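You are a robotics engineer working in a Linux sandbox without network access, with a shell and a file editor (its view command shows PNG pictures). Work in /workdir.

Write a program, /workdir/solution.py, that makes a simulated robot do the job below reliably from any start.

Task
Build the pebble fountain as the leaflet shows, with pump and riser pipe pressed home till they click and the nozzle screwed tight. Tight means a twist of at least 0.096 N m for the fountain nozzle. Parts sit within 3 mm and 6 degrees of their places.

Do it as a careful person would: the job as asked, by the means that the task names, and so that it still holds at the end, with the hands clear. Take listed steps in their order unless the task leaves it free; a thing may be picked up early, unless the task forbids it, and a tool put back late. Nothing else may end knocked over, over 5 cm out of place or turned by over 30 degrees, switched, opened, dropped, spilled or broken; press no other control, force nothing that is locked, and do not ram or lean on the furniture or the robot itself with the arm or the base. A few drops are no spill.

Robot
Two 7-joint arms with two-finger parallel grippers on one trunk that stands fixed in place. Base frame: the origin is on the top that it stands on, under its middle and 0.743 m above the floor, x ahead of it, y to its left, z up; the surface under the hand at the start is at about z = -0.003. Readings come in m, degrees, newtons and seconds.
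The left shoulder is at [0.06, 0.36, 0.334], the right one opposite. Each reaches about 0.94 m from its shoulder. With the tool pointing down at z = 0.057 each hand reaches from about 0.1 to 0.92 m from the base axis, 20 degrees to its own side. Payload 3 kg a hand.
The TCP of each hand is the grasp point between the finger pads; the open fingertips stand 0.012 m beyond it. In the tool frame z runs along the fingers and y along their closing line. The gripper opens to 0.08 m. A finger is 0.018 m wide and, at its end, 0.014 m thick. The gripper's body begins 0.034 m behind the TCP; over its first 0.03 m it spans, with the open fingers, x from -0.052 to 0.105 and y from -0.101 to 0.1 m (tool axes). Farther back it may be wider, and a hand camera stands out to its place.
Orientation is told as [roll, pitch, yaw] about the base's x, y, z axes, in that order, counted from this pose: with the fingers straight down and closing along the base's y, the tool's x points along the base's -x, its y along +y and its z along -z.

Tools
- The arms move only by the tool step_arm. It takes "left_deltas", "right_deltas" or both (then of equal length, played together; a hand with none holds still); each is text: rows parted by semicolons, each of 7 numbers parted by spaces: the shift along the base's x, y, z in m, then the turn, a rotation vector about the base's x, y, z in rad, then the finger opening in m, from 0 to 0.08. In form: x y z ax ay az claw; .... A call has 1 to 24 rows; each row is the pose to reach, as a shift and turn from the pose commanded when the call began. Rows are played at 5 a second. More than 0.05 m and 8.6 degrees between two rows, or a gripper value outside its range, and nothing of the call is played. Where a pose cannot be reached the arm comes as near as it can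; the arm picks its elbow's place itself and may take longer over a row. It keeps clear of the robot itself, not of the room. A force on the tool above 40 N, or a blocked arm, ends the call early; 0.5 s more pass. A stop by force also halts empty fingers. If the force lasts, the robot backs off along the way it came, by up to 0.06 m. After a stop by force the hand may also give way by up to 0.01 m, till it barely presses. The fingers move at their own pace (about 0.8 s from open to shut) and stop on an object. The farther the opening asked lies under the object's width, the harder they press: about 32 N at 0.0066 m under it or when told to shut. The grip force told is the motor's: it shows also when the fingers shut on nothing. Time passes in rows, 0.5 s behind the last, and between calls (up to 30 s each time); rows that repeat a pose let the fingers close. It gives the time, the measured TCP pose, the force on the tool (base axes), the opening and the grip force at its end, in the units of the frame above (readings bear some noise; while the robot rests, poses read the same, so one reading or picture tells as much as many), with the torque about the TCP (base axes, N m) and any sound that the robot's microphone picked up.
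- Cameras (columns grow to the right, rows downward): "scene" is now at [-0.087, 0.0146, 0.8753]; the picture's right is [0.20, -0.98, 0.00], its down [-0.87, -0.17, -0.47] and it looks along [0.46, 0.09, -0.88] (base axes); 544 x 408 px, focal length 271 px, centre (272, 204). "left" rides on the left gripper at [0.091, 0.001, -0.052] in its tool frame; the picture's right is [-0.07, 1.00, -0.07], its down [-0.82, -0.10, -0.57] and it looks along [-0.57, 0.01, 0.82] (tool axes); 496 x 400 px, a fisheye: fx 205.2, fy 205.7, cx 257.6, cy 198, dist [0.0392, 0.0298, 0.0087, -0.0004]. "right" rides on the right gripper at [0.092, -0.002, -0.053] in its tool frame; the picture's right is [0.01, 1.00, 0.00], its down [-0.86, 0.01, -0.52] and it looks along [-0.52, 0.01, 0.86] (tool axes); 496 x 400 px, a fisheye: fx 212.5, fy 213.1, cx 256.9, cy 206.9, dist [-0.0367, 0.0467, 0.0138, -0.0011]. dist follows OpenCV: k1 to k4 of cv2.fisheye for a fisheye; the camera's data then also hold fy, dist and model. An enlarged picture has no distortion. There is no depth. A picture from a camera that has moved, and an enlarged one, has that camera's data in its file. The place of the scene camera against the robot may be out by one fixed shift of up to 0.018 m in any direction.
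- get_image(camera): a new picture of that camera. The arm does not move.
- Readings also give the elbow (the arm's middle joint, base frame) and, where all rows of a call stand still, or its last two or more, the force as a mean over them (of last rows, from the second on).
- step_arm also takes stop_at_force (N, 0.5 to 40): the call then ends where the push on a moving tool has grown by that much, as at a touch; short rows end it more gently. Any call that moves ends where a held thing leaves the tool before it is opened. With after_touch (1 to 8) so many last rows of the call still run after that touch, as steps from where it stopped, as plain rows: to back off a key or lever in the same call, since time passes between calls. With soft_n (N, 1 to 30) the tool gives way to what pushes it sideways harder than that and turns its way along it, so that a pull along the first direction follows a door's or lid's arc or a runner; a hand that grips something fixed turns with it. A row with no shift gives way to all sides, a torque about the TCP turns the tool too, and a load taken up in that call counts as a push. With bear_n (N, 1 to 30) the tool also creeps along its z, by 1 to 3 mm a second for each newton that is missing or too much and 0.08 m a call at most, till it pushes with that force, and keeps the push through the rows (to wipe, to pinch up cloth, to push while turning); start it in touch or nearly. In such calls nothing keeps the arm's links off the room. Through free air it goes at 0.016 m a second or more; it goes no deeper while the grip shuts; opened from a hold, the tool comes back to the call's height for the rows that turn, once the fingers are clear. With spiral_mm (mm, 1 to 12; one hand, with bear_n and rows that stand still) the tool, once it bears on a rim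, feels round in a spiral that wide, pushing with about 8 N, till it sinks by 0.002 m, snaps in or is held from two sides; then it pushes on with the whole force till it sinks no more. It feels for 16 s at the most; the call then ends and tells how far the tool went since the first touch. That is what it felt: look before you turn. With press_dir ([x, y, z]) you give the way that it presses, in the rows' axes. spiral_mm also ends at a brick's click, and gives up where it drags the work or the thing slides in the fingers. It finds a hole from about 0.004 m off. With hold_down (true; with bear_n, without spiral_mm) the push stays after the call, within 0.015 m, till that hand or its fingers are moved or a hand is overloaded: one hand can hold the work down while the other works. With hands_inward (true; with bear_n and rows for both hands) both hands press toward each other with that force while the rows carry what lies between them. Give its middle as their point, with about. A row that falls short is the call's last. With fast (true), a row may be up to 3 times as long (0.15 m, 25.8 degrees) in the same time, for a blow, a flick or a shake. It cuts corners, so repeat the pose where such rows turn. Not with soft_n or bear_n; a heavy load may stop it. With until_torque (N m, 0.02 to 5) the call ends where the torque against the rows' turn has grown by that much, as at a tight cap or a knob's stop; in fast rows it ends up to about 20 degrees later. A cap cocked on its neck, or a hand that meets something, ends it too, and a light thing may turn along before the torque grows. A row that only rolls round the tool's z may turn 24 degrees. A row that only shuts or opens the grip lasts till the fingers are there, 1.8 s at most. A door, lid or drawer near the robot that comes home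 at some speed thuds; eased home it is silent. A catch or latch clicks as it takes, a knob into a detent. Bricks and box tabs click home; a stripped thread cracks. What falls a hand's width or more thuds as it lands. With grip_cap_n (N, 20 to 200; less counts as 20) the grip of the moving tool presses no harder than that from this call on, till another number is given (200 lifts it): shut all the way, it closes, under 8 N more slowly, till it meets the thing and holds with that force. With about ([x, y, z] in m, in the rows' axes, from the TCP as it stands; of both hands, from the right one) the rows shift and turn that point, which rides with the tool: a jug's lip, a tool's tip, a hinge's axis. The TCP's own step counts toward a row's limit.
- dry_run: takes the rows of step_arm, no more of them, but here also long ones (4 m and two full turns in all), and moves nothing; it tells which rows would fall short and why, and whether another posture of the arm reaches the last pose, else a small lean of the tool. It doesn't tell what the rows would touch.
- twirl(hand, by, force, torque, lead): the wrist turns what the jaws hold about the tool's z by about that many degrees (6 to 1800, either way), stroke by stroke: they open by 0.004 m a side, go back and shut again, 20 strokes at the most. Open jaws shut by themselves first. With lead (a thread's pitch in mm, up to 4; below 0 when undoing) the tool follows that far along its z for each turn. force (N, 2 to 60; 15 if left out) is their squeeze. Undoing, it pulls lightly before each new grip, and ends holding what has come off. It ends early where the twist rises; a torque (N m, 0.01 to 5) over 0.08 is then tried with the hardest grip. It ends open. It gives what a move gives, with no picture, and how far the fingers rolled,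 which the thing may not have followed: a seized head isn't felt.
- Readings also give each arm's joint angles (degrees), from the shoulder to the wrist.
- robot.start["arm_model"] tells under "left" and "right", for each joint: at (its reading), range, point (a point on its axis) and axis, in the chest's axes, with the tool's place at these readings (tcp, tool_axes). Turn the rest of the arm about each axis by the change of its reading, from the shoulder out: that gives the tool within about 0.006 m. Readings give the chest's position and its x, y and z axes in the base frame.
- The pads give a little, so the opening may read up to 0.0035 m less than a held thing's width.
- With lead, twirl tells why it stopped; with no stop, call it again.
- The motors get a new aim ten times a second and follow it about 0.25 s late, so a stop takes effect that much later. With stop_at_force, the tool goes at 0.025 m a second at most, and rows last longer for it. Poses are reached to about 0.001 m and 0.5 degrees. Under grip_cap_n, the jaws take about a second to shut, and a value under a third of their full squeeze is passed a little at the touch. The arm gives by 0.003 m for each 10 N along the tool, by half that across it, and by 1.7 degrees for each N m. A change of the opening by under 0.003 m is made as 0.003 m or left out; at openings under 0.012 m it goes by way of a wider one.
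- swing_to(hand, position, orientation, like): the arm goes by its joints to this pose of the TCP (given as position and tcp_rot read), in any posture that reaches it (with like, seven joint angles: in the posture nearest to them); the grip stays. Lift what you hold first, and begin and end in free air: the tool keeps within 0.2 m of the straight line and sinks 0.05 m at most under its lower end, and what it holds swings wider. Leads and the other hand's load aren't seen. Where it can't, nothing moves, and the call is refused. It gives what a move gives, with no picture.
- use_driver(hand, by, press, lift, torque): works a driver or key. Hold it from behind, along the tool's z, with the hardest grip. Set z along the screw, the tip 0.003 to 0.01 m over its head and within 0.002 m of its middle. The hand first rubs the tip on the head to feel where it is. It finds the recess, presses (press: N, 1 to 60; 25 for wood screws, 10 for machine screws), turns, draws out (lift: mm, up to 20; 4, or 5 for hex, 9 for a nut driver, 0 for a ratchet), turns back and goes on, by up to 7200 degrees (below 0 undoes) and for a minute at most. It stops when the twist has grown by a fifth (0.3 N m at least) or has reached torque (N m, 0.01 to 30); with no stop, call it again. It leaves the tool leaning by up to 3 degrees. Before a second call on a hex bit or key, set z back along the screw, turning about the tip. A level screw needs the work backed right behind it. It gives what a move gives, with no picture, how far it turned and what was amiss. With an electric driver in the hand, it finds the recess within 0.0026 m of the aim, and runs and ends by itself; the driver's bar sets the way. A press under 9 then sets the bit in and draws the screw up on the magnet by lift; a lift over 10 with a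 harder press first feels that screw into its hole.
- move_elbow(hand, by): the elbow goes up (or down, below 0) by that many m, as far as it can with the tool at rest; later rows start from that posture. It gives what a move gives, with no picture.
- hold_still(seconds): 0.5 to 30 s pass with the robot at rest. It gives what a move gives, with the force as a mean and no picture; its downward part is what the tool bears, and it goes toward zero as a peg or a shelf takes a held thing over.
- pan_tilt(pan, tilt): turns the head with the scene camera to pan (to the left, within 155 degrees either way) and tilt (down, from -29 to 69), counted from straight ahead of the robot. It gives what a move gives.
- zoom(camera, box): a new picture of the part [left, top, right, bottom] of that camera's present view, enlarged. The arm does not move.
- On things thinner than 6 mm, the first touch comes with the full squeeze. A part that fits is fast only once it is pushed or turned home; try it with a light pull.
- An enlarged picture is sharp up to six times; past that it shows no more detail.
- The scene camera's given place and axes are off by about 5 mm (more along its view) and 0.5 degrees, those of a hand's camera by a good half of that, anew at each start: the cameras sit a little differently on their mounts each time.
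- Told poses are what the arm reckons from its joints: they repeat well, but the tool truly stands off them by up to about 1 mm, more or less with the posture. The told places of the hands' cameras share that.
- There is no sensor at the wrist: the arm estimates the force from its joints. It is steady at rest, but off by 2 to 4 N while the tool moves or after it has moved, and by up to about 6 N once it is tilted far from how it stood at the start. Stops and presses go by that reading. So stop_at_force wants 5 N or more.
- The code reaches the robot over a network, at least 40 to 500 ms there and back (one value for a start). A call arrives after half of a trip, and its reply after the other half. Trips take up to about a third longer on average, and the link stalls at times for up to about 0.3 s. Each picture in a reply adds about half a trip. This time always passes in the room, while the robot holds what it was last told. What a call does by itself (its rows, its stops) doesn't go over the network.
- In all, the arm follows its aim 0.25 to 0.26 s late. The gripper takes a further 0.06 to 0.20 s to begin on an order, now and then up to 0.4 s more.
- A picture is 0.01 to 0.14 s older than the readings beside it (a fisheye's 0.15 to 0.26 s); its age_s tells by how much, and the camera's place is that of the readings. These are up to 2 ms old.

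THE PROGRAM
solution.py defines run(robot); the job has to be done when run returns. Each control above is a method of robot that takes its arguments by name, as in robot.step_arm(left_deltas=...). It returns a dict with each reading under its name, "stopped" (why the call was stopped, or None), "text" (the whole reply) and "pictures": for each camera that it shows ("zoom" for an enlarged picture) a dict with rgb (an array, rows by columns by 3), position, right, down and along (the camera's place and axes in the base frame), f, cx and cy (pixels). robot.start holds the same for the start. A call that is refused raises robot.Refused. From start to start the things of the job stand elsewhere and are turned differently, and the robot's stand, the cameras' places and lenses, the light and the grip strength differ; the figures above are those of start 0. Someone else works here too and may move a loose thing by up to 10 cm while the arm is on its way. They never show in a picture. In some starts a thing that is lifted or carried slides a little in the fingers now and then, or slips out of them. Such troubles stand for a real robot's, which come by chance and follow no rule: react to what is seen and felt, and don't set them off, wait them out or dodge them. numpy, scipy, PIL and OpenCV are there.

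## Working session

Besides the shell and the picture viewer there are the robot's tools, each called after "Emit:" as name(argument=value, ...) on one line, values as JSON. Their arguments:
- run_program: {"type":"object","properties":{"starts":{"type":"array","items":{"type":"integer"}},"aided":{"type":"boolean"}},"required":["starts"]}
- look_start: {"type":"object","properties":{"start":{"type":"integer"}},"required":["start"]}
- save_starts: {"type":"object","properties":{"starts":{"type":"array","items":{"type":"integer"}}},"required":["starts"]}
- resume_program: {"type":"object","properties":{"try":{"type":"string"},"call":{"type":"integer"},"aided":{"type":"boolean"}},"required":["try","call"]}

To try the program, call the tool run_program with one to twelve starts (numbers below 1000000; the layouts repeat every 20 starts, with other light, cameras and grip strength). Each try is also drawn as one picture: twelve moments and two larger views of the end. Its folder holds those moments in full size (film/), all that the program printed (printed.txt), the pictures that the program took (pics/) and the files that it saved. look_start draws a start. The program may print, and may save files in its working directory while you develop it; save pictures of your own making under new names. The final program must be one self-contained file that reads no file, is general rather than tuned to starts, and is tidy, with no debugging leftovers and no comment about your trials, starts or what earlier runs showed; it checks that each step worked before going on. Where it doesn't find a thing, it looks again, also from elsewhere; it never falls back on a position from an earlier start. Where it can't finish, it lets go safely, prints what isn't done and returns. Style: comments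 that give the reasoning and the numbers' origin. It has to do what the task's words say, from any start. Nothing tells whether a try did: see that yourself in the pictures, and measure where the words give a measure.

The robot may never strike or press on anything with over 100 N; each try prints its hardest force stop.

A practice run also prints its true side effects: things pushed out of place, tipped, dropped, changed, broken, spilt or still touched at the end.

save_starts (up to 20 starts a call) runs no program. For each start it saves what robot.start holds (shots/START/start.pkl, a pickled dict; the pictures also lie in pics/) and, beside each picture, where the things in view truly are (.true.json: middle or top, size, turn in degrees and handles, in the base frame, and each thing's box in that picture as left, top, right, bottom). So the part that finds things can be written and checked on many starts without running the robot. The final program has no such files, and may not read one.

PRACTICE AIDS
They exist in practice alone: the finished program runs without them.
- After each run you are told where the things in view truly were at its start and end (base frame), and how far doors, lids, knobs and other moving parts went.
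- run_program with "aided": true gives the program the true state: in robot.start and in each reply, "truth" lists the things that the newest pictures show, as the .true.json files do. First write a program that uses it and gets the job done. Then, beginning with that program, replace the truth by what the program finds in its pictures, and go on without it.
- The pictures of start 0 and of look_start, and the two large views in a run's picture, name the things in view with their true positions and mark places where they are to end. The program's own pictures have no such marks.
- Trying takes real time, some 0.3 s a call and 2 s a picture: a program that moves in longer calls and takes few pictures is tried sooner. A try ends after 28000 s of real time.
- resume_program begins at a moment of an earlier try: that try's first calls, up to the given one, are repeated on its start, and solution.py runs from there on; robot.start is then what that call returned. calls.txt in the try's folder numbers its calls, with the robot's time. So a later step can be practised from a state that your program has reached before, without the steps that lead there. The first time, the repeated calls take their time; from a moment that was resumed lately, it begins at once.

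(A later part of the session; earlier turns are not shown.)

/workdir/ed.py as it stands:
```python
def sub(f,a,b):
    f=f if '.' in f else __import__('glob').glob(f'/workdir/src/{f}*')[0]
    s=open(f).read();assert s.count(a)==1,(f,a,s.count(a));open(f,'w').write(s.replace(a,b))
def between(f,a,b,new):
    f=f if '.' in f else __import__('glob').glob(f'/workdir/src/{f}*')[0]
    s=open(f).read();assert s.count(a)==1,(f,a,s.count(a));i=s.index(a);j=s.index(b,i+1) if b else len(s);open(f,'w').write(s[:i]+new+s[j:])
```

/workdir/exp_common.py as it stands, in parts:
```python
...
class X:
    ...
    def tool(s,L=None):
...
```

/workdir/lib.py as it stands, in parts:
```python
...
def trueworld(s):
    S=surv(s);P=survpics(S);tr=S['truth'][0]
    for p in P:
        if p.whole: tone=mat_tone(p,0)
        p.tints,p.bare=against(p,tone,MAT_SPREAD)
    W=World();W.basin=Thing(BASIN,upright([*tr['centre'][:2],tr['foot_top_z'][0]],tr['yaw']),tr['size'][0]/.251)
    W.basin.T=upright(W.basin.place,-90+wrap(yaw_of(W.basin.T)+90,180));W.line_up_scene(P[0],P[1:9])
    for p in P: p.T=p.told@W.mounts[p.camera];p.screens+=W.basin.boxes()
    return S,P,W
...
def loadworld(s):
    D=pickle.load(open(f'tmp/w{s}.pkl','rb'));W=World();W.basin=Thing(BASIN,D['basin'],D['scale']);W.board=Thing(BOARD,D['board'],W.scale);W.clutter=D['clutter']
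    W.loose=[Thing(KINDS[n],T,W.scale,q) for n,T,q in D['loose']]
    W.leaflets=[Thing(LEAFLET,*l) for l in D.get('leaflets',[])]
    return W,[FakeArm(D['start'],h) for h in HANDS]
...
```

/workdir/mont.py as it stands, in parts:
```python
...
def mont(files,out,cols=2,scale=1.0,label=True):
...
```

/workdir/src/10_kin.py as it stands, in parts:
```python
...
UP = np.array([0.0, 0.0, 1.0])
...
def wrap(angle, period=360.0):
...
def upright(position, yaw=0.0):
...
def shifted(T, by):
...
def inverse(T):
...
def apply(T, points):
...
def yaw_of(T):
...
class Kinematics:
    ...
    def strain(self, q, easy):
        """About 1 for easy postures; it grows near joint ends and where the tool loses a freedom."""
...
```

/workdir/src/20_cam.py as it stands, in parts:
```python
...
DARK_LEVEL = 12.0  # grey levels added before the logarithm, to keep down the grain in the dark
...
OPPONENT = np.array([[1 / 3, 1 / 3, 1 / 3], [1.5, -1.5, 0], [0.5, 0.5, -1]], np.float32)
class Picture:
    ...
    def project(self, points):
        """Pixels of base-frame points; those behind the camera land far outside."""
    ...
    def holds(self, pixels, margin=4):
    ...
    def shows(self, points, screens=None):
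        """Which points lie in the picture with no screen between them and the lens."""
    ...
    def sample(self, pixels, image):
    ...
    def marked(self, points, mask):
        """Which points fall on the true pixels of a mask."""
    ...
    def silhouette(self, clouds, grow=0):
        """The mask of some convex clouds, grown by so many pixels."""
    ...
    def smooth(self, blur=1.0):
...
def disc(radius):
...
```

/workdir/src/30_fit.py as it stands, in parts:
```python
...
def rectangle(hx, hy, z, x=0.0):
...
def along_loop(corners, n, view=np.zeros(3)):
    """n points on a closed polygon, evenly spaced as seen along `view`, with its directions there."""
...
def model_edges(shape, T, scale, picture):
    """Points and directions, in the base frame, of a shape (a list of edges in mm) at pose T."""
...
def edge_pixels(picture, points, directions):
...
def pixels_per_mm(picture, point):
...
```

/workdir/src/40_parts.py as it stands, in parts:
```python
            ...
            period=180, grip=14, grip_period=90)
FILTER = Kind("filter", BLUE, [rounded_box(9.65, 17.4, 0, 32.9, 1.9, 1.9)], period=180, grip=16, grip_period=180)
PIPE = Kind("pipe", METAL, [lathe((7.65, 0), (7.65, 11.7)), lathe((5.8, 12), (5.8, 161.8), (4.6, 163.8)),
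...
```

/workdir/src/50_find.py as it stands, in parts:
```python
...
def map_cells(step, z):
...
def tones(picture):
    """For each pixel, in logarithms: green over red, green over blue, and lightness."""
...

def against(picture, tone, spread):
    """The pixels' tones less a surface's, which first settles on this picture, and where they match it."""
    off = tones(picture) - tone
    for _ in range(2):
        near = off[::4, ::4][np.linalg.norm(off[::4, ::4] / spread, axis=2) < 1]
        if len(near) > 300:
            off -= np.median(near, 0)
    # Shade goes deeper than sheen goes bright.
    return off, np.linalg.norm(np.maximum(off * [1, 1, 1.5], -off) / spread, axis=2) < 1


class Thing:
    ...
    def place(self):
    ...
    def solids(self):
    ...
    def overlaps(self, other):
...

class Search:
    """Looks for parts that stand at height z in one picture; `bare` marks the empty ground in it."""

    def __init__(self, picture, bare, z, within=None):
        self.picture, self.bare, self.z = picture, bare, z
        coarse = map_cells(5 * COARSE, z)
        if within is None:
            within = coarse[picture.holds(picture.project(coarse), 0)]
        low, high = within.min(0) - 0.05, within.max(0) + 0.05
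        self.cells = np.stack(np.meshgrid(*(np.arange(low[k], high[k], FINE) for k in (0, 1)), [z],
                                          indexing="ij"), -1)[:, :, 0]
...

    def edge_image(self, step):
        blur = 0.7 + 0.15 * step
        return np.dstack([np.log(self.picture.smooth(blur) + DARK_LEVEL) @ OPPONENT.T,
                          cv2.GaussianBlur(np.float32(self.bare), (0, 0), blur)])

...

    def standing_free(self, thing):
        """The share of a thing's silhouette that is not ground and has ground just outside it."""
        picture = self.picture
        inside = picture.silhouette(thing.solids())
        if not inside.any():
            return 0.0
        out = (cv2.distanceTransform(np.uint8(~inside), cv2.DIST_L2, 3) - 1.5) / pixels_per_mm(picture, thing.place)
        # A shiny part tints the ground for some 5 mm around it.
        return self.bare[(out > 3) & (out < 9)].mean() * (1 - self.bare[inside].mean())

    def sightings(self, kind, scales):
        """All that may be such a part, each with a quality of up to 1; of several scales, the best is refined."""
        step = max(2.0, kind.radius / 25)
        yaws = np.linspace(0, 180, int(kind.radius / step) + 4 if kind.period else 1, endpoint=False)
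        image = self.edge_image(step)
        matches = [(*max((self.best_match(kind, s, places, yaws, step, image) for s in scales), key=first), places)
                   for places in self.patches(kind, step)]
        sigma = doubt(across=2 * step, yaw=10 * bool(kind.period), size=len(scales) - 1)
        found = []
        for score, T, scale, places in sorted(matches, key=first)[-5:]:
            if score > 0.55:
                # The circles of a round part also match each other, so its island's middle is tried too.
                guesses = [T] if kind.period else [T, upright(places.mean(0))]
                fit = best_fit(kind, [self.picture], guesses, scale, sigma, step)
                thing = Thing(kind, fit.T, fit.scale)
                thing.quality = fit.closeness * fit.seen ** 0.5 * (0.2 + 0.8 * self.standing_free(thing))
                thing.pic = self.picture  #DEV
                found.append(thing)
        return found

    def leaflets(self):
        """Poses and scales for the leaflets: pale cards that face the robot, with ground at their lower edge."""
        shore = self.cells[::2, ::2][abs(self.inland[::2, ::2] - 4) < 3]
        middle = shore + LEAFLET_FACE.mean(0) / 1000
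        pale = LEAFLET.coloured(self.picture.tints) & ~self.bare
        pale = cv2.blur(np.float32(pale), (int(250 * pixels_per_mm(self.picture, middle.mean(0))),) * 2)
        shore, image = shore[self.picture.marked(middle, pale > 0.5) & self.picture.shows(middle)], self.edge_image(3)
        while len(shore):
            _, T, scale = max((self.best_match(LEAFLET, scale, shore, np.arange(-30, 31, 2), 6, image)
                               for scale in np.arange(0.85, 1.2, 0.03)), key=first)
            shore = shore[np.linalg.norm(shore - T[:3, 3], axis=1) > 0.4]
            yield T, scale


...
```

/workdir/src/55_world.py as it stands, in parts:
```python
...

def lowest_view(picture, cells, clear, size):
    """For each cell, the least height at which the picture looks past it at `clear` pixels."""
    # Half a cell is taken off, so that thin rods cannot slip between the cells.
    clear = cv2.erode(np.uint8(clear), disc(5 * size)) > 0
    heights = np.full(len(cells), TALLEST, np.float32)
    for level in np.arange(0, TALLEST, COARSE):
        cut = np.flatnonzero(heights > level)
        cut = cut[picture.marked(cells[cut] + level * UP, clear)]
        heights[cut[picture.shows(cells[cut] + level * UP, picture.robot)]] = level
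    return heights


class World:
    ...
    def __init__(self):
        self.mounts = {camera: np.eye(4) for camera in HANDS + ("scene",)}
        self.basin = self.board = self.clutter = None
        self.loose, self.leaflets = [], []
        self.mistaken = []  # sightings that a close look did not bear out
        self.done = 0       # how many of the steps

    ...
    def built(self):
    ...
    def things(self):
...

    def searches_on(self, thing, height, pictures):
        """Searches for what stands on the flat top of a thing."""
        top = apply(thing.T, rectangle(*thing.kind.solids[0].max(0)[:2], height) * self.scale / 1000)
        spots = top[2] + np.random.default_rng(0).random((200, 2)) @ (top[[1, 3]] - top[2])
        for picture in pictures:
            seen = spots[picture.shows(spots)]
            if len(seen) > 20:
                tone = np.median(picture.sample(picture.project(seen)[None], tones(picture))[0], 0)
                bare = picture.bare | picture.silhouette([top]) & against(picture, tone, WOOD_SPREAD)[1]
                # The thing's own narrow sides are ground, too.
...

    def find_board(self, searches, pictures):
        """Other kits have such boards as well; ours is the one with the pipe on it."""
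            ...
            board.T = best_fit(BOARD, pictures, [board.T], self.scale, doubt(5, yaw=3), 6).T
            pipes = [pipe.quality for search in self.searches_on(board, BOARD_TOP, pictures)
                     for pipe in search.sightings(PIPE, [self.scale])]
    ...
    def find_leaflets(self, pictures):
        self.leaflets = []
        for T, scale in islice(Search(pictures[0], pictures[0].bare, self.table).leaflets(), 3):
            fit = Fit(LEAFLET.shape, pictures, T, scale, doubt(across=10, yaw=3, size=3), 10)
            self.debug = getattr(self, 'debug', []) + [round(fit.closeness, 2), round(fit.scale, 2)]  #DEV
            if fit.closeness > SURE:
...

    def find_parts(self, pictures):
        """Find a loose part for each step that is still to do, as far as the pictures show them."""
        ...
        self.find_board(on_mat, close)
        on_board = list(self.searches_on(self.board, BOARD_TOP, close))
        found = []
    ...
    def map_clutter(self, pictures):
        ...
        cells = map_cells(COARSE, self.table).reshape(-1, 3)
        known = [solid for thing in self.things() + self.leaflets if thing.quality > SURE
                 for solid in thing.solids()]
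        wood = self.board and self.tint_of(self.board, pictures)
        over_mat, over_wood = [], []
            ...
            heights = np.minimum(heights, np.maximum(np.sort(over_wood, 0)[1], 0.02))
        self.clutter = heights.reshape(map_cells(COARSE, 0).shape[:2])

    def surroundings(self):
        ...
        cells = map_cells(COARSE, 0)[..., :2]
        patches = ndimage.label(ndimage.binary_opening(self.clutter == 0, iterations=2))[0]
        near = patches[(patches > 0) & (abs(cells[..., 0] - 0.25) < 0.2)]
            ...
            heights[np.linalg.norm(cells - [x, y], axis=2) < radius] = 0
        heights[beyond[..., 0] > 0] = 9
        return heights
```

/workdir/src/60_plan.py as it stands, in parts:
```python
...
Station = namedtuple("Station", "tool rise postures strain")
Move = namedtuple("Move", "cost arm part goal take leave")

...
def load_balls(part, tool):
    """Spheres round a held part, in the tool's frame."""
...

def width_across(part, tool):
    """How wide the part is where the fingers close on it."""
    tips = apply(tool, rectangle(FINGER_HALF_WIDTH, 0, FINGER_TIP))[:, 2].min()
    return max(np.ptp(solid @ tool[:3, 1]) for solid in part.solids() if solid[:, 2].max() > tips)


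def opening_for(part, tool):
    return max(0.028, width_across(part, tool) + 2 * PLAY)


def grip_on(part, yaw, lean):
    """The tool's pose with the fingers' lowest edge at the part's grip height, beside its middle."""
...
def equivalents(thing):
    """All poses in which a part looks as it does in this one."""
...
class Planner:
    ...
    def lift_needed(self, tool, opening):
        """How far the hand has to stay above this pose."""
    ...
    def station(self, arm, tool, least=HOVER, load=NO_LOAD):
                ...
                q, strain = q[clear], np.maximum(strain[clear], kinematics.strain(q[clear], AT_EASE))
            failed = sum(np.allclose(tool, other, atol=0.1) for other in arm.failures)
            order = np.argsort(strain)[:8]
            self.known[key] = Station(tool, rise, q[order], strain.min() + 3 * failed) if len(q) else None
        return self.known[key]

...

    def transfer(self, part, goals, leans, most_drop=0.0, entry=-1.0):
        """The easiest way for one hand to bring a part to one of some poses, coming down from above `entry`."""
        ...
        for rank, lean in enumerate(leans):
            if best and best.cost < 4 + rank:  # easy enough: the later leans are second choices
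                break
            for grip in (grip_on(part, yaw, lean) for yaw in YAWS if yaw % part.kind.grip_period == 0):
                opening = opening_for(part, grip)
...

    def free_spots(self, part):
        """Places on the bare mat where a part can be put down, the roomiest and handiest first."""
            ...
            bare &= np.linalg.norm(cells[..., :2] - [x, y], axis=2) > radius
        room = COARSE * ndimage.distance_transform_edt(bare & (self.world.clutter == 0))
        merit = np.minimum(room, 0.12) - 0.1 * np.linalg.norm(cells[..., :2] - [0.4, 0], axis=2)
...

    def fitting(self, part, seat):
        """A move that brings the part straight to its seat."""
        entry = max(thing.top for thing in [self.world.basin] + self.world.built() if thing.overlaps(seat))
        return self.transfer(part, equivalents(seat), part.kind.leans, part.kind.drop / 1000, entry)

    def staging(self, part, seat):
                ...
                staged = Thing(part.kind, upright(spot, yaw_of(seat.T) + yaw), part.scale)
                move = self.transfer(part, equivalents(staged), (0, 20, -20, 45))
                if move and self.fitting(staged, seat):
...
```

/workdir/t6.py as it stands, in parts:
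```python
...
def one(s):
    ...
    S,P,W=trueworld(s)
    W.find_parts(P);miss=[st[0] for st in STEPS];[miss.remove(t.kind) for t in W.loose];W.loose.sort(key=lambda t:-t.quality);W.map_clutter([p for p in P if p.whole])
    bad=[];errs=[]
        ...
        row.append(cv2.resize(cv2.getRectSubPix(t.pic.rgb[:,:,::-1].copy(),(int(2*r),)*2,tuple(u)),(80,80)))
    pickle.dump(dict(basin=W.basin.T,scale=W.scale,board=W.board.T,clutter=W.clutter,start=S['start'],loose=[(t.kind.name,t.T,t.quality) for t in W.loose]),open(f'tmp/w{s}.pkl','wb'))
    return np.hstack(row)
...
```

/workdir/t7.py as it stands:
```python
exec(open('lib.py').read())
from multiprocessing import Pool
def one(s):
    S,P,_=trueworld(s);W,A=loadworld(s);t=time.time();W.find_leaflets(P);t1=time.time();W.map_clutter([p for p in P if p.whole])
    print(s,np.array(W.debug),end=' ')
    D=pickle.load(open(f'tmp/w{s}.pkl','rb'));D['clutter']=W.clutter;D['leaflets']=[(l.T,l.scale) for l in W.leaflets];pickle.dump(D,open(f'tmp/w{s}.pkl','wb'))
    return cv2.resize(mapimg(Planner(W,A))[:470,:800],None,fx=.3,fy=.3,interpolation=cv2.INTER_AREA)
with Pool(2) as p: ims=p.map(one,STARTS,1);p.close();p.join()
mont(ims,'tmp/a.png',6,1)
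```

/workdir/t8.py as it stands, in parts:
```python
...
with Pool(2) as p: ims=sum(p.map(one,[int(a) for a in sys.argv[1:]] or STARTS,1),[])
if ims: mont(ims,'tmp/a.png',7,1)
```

View /workdir/tmp/a.png

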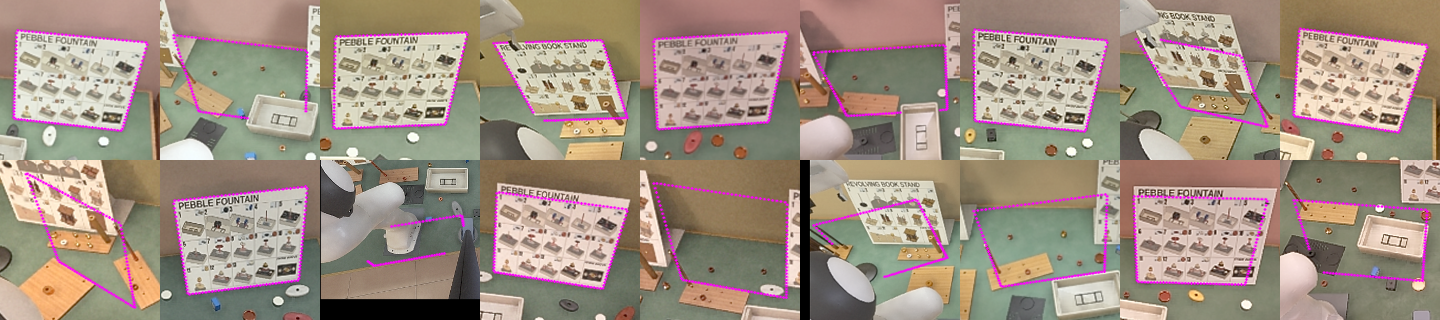

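```bash
cd /workdir && export OPENBLAS_NUM_THREADS=1 && cat > tmp/e.py <<'EOF'
from ed import *
between('55','    def searches_on','    def find_board','')
sub('55','''

def lowest_view''','''

def board_top(board):
    return apply(board.T, rectangle(*BOARD.solids[0].max(0)) * board.scale / 1000)


def wood_tints(board, picture):
    """The tints at those of some spots on the board that the picture shows."""
    top = board_top(board)
    spots = np.linspace(np.linspace(top[0], top[1], 20), np.linspace(top[3], top[2], 20), 10).reshape(-1, 3)
    return picture.sample(picture.project(spots)[None], picture.tints)[0][picture.shows(spots)]


def searches_on(board, pictures):
    """Searches for what stands on the board."""
    top = board_top(board)
    for picture in pictures:
        wood = wood_tints(board, picture)
        if len(wood) > 20:
            bare = picture.bare | picture.silhouette([top]) & against(picture.tints, np.median(wood, 0), WOOD_SPREAD)[1]
            # The board's own narrow sides are ground, too.
            bare = cv2.morphologyEx(np.uint8(bare), cv2.MORPH_CLOSE, disc(2.5 * pixels_per_mm(picture, board.place)))
            yield Search(picture, bare > 0, top[0, 2], top)


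def lowest_view''')
sub('55','self.searches_on(board, BOARD_TOP, pictures)','searches_on(board, pictures)')
sub('55','self.searches_on(self.board, BOARD_TOP, close)','searches_on(self.board, close)')
sub('55','self.tint_of(self.board, pictures)','np.median(np.concatenate([wood_tints(self.board, p) for p in pictures]), 0)')
sub('50','def against(picture, tone','def against(pixels, tone')
sub('50','off = tones(picture) - tone','off = pixels - tone')
sub('lib.py','against(p,tone','against(tones(p),tone')
EOF
PYTHONPATH=. python3 tmp/e.py; python3 t7.py 2>&1 | tail -5
```

```text
40 [0.36 1.   0.26 0.87 0.36 0.94] 42 [0.57 0.94 0.57 0.94 0.21 1.18] 44 [0.46 0.99 0.25 0.99 0.19 1.07] 46 [0.45 1.   0.23 0.89 0.31 0.95] 48 [0.54 1.02 0.25 0.95 0.24 1.09] 52 [0.47 1.01 0.15 0.87 0.15 0.89] 54 [0.47 1.03 0.16 0.83 0.34 0.85] 56 [0.55 1.04 0.37 0.88 0.16 0.86] 58 [0.51 1.06 0.27 0.96 0.15 1.  ] 41 [0.42 1.03 0.44 0.95 0.35 1.02] 43 [0.54 0.98 0.19 0.94 0.28 0.84] 45 [0.58 0.97 0.23 0.88 0.34 1.07] 47 [0.47 1.08 0.31 0.9  0.34 1.05] 49 [0.53 1.07 0.25 1.08 0.25 0.99] 53 [0.58 1.03 0.32 0.87 0.23 0.84] 55 [0.48 1.03 0.59 1.02 0.16 0.85] 57 [0.5  0.98 0.28 0.87 0.12 1.14] 59 [0.48 1.05 0.3  0.85 0.13 1.19] 
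```

View /workdir/tmp/a.png

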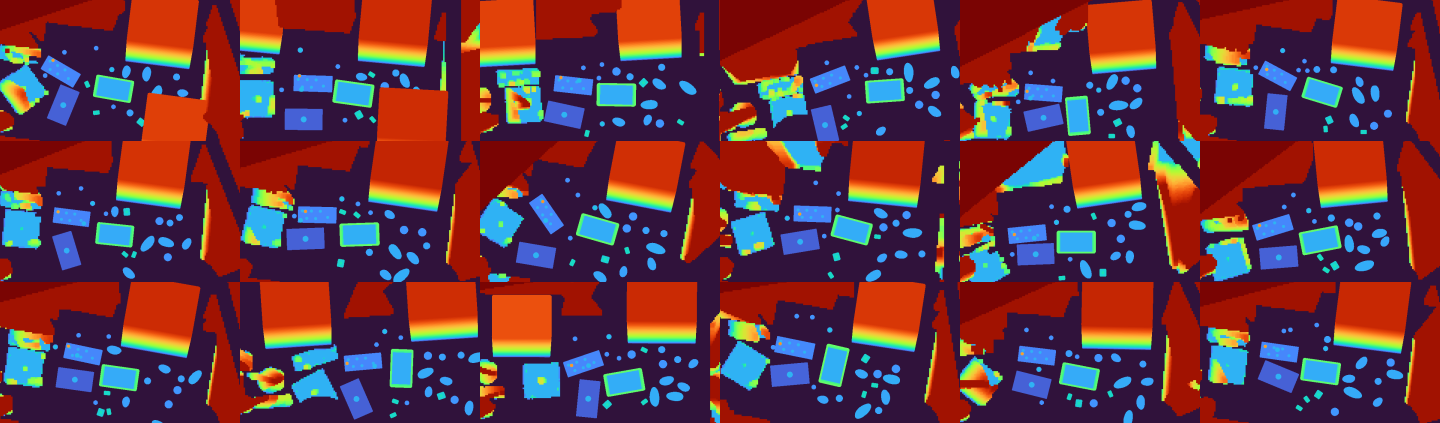

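```bash
cd /workdir && export OPENBLAS_NUM_THREADS=1 && cat > tmp/e.py <<'EOF'
from ed import *
sub('55','for thing in self.things() + self.leaflets if thing.quality > SURE\n                 for solid in thing.solids()]','for thing in self.things() if thing.quality > SURE for solid in thing.solids()]')
between('55','            self.debug = getattr','    def find_parts','''            in_view = pictures[0].shows(model_edges(LEAFLET.shape, fit.T, fit.scale, pictures[0])[0]).mean()
            self.debug = getattr(self, 'debug', []) + [round(fit.support * in_view, 2)]  #DEV
            if fit.support * in_view > 0.45:
                self.leaflets.append(Thing(LEAFLET, fit.T, fit.scale))

''')
sub('55','''        self.clutter = heights.reshape(map_cells(COARSE, 0).shape[:2])
''','''        bare = np.any([picture.marked(cells, picture.bare) & picture.shows(cells) for picture in pictures], 0)
        self.clutter, self.bare = (x.reshape(map_cells(COARSE, 0).shape[:2]) for x in (heights, bare))
''')
sub('55','self.board = self.clutter = None','self.board = self.clutter = self.bare = None')
sub('55','binary_opening(self.clutter == 0,','binary_opening(self.bare,')
sub('55','''        heights[beyond[..., 0] > 0] = 9''','''        for leaflet in self.leaflets:  # their shape is known better than the map has it
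            local = apply(inverse(leaflet.T), map_cells(COARSE, 0))
            heights[(local[..., 0] > -0.03) & (abs(local[..., 1]) < 0.03 + LEAFLET_FACE[0, 1] * leaflet.scale / 1000)] = 0
        heights[beyond[..., 0] > -0.01] = 9''')
sub('60','(self.world.clutter == 0)','self.world.bare')
# wider grips
sub('60','def transfer(self, part, goals, leans, most_drop=0.0, entry=-1.0):','def transfer(self, part, goals, leans, skew=0, most_drop=0.0, entry=-1.0):')
sub('60','for yaw in YAWS if yaw % part.kind.grip_period == 0):','for yaw in YAWS if abs(wrap(yaw, part.kind.grip_period)) <= skew):')
sub('60','(0, 20, -20, 45))','(0, 10, -10, 20, -20, 30, 45), 30 * (part.kind.period == 360))')
sub('40','grip=16, grip_period=180','grip=16, grip_period=90')
sub('t8.py',"mont(ims,'tmp/a.png',7,1)","mont(ims,'tmp/a.png',7,.9)")
EOF
PYTHONPATH=. python3 tmp/e.py; python3 t7.py 2>&1 | tail -5; cp tmp/a.png tmp/b.png; python3 t8.py | grep -o "XX" | wc -l
```

```text
41 [0.68 0.48 0.21] 43 [0.77 0.28 0.39] 45 [0.88 0.37 0.29] 47 [0.66 0.46 0.28] 49 [0.73 0.32 0.14] 53 [0.87 0.36 0.37] 55 [0.68 0.78 0.2 ] 57 [0.71 0.44 0.17] 59 [0.72 0.36 0.2 ] 40 [0.59 0.4  0.26] 42 [0.8  0.76 0.3 ] 44 [0.75 0.19 0.25] 46 [0.7  0.33 0.54] 48 [0.83 0.34 0.16] 52 [0.81 0.22 0.27] 54 [0.72 0.28 0.29] 56 [0.78 0.5  0.22] 58 [0.69 0.36 0.26] 0multiprocessing.pool.RemoteTraceback: 
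"""
Traceback (most recent call last):
  File "/workdir/t8.py", line 11, in one
    pl=Planner(W,A,p);m=getattr(pl,how)(p,seat)
  File "src/60_plan.py", line 72, in __init__
    rough = world.surroundings()
  File "src/55_world.py", line 183, in surroundings
    patches = ndimage.label(ndimage.binary_opening(self.bare, iterations=2))[0]
                            ~~~~~~~~~~~~~~~~~~~~~~^^^^^^^^^^^^^^^^^^^^^^^^^
RuntimeError: data type not supported
"""

The above exception was the direct cause of the following exception:

Traceback (most recent call last):
  File "/workdir/t8.py", line 20, in <module>
    with Pool(2) as p: ims=sum(p.map(one,[int(a) for a in sys.argv[1:]] or STARTS,1),[])
                               ~~~~~^^^^^^^^^^^^^^^^^^^^^^^^^^^^^^^^^^^^^^^^^^^^^^^^
RuntimeError: data type not supported
```

View /workdir/tmp/a.png

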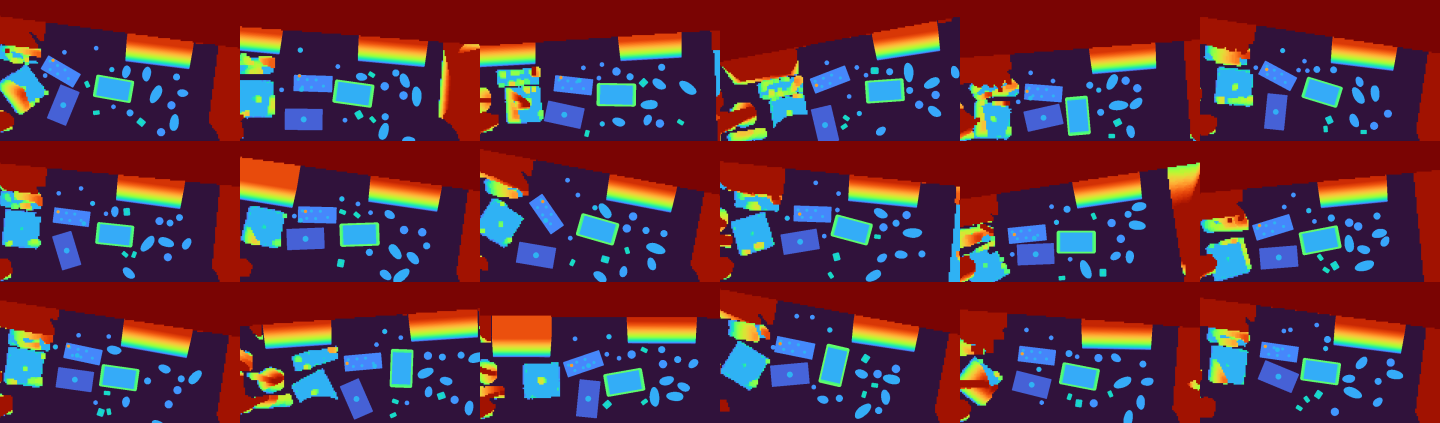

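```bash
cd /workdir && export OPENBLAS_NUM_THREADS=1 && cat > tmp/e.py <<'EOF'
from ed import *
sub('55','leaflets(), 3)','leaflets(), 2)')
sub('55','in_view > 0.45:','in_view > (0.65 if self.leaflets else 0.45):  # a second one is mostly hidden')
sub('t7.py',"D['clutter']=W.clutter;","D['clutter']=W.clutter;D['bare']=W.bare;")
sub('t7.py',"print(s,np.array(W.debug),end=' ')","")
sub('t6.py',"clutter=W.clutter,","clutter=W.clutter,bare=W.bare,leaflets=[(l.T,l.scale) for l in W.leaflets],")
sub('t6.py',"W.find_parts(P);","W.find_parts(P);W.find_leaflets(P);")
sub('lib.py',"W.clutter=D['clutter']","W.clutter=D['clutter'];W.bare=D.get('bare')")
sub('60','part.kind.leans, part.kind.drop','part.kind.leans, 0, part.kind.drop')
EOF
PYTHONPATH=. python3 tmp/e.py; python3 t7.py 2>&1 | tail -5; python3 t8.py 2>&1| grep -o "XX" | wc -l
```

```text
4
```

View /workdir/tmp/a.png

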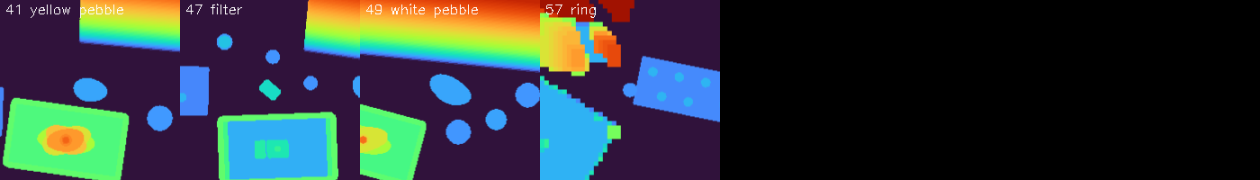

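```bash
cd /workdir && export OPENBLAS_NUM_THREADS=1 && cat > tmp/e.py <<'EOF'
from ed import *
between('60','def width_across','def opening_for','''def width_across(part, tool):
    """How wide the part is where the fingers close on it."""
    tips = apply(tool, rectangle(FINGER_HALF_WIDTH, 0, FINGER_TIP))[:, 2].min()
    cloud = np.concatenate([solid for solid in part.solids() if solid[:, 2].max() > tips]) - part.place
    contour = along_loop(cloud[cv2.convexHull(np.float32(1000 * cloud[:, :2]), returnPoints=False)[:, 0]], 100, UP)[0]
    closing = tool[:3, 1]
    return np.ptp(contour[abs(contour @ np.cross(closing, UP)) < FINGER_HALF_WIDTH + 0.002] @ closing)


''')
between('60','    def transfer(self','    def free_spots','''    def grips(self, part, lean, skew, step):
        """Ways to take the part, each with its opening and its drawback; up to `skew` degrees off square."""
        for yaw in np.arange(0, 360, step):
            askew = abs(wrap(yaw, part.kind.grip_period))
            if askew <= skew:
                grip = grip_on(part, yaw, lean)
                opening = opening_for(part, grip)
                higher = self.lift_needed(grip, opening)
                if opening <= WIDEST and higher <= np.ptp(part.solids()[0][:, 2]) / 4:
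                    yield shifted(grip, higher * UP), opening, askew / 10 + 200 * higher

    def delivery(self, arm, tool, opening, load, most_drop=0.0, clearance=0.0):
        """The station for letting go of a part, as near above this pose as the hand fits."""
        drop = self.lift_needed(tool, opening)
        if drop > most_drop + 0.0005:
            return None
        station = self.station(arm, shifted(tool, drop * UP), clearance - drop + 0.05, load)
        return station and station._replace(strain=station.strain + 50 * drop)

    def transfer(self, part, goals, leans, skew=0, step=15, **limits):
        """The easiest way for one hand to bring a part to one of some poses."""
        best = None
        for rank, lean in enumerate(leans):
            if best and best.cost < 4 + rank:  # easy enough: the later leans are second choices
                break
            for grip, opening, drawback in self.grips(part, lean, skew, step):
                load = load_balls(part, grip)
                for arm in self.arms:
                    take = self.station(arm, grip)
                    for goal in goals if take else ():
                        leave = self.delivery(arm, goal @ inverse(part.T) @ grip, opening, load, **limits)
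                        if leave and (not best or take.strain + leave.strain + drawback + rank < best.cost):
                            best = Move(take.strain + leave.strain + drawback + rank, arm, part, goal, take)
        return best

''')
between('60','    def fitting(self',None,'''    def limits(self, seat):
        """How far the part may drop into its seat, and from how high above it has to come."""
        entry = max(thing.top for thing in [self.world.basin] + self.world.built() if thing.overlaps(seat))
        return dict(most_drop=seat.kind.drop / 1000, clearance=entry - seat.place[2])

    def fitting(self, part, seat):
        """A move that brings the part straight to its seat."""
        return self.transfer(part, equivalents(seat), part.kind.leans, **self.limits(seat))

    def staging(self, part, seat):
        """A move that lays the part where, and as, a hand can take it to its seat."""
        skew = 90 if part.kind.period == 360 else 0  # the pads hold a pebble at any angle
        for step, spot in product((15, 5), islice(self.free_spots(part), 6)):
            for yaw in (0, 90, 45, -45, -90, 135, -135, 180)[:8 * part.kind.period // 360 or 1]:
                staged = Thing(part.kind, upright(spot, yaw_of(seat.T) + yaw), part.scale)
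                move = self.fitting(staged, seat) and self.transfer(
                    part, equivalents(staged), (0, 10, -10, 20, -20, 30, 45), skew, step)
                if move:
                    return move
        return None
''')
sub('60','"cost arm part goal take leave"','"cost arm part goal take"')
sub('60','''            failed = sum(np.allclose(tool, other, atol=0.1) for other in arm.failures)
            order = np.argsort(strain)[:8]
            self.known[key] = Station(tool, rise, q[order], strain.min() + 3 * failed) if len(q) else None
''','''            strain += np.minimum(abs(q - arm.q).max(1) / 40, 1) + abs(q - arm.q).sum(1) / 1000
            strain += 3 * sum(np.allclose(tool, other, atol=0.1) for other in arm.failures)
            self.known[key] = Station(tool, rise, q[np.argsort(strain)[:8]], strain.min()) if len(q) else None
''')
sub('60','best.cost < 4 + rank','best.cost < 6 + rank')
# matching as free functions
between('50','    def edge_image(self','    def standing_free','')
sub('50','''

class Search''','''

def edge_image(picture, bare, blur):
    return np.dstack([np.log(picture.smooth(blur) + DARK_LEVEL) @ OPPONENT.T,
                      cv2.GaussianBlur(np.float32(bare), (0, 0), blur)])


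def best_match(shape, scale, places, yaws, step, picture, image):
    """The place and turn at which a shape's edges meet the most contrast; places are `step` mm apart."""
    middle = places.mean(0)
    apart = max(1.0, 0.8 * step * pixels_per_mm(picture, middle))
    best = -1, None, scale
    for yaw in yaws:
        points, directions = (x[::3] for x in model_edges(shape, upright(middle, yaw), scale, picture))
        across = apart * edge_pixels(picture, points, directions)[1]
        pixels = picture.project(points + (places - middle)[:, None])
        change = picture.sample(pixels + across, image) - picture.sample(pixels - across, image)
        contrast = np.linalg.norm(change[..., :3], axis=2)
        score = np.mean((contrast / (contrast + 0.15) + abs(change[..., 3])) * picture.holds(pixels), 1)
        if score.max() > best[0]:
            best = score.max(), upright(places[score.argmax()], yaw), scale
    return best


def match_near(shape, thing, picture, far, turned=0):
    """The best pose for a shape within `far` mm and `turned` degrees of where a thing is thought to be."""
    steps = np.linspace(-far, far, 21) / 1000
    places = thing.place + np.stack(np.meshgrid(steps, steps, [0]), -1).reshape(-1, 3)
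    step, yaws = far / 10, yaw_of(thing.T) + np.arange(-turned, turned + 1, 2)
    image = edge_image(picture, np.zeros(picture.rgb.shape[:2]), 0.4 * step * pixels_per_mm(picture, thing.place))
    return best_match(shape, thing.scale, places, yaws, step, picture, image)[1]


class Search''')
sub('50','self.edge_image(step)','edge_image(self.picture, self.bare, 0.7 + 0.15 * step)')
sub('50','''(self.best_match(kind, s, places, yaws, step, image) for s in scales), key=first), places)
                   for places''','''(best_match(kind.shape, scale, places, yaws, step, self.picture, image)
                          for scale in scales), key=first), places) for places''')
sub('50','''        shore, image = shore[self.picture.marked(middle, pale > 0.5) & self.picture.shows(middle)], self.edge_image(3)
''','''        shore = shore[self.picture.marked(middle, pale > 0.5) & self.picture.shows(middle)]
        image, yaws = edge_image(self.picture, self.bare, 1.2), np.arange(-30, 31, 2)
''')
sub('50','self.best_match(LEAFLET, scale, shore, np.arange(-30, 31, 2), 6, image)','best_match(LEAFLET.shape, scale, shore, yaws, 6, self.picture, image)')
EOF
PYTHONPATH=. python3 tmp/e.py; time python3 t8.py > tmp/t8.txt 2>&1; grep XX tmp/t8.txt | cut -c1-200; grep -o " S" tmp/t8.txt | wc -l; tail -3 tmp/t8.txt
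```

```text
41
57 9s r0:4 l0:5 l0:5 l0:4 l45:7 l45:7 l45:6 r45:7 l45:5 l45:5 l45:6 l45:4 l20:5 l45:6 l20:6 r45:4 l45:5 r45:5 l45:5
58 13s r0:5 r0:5 l0:5 l0:4 l45:7 r45:8 l45:6 Sl45:16 l45:4 l45:6 l20:6 r45:6 r45:6 r45:6 l45:4 l45:5 Sl20:9 l45:4 r45:5
59 14s r0:4 r0:4 Sr10:7 l0:4 l45:7 l45:6 l45:5 r45:5 l45:4 r20:8 l45:4 l45:4 l45:5 Sl10:10 r0:6 r45:6 l45:4 r45:5 l45:5
real	1m50.755s
user	3m32.956s
sys	0m2.695s
```

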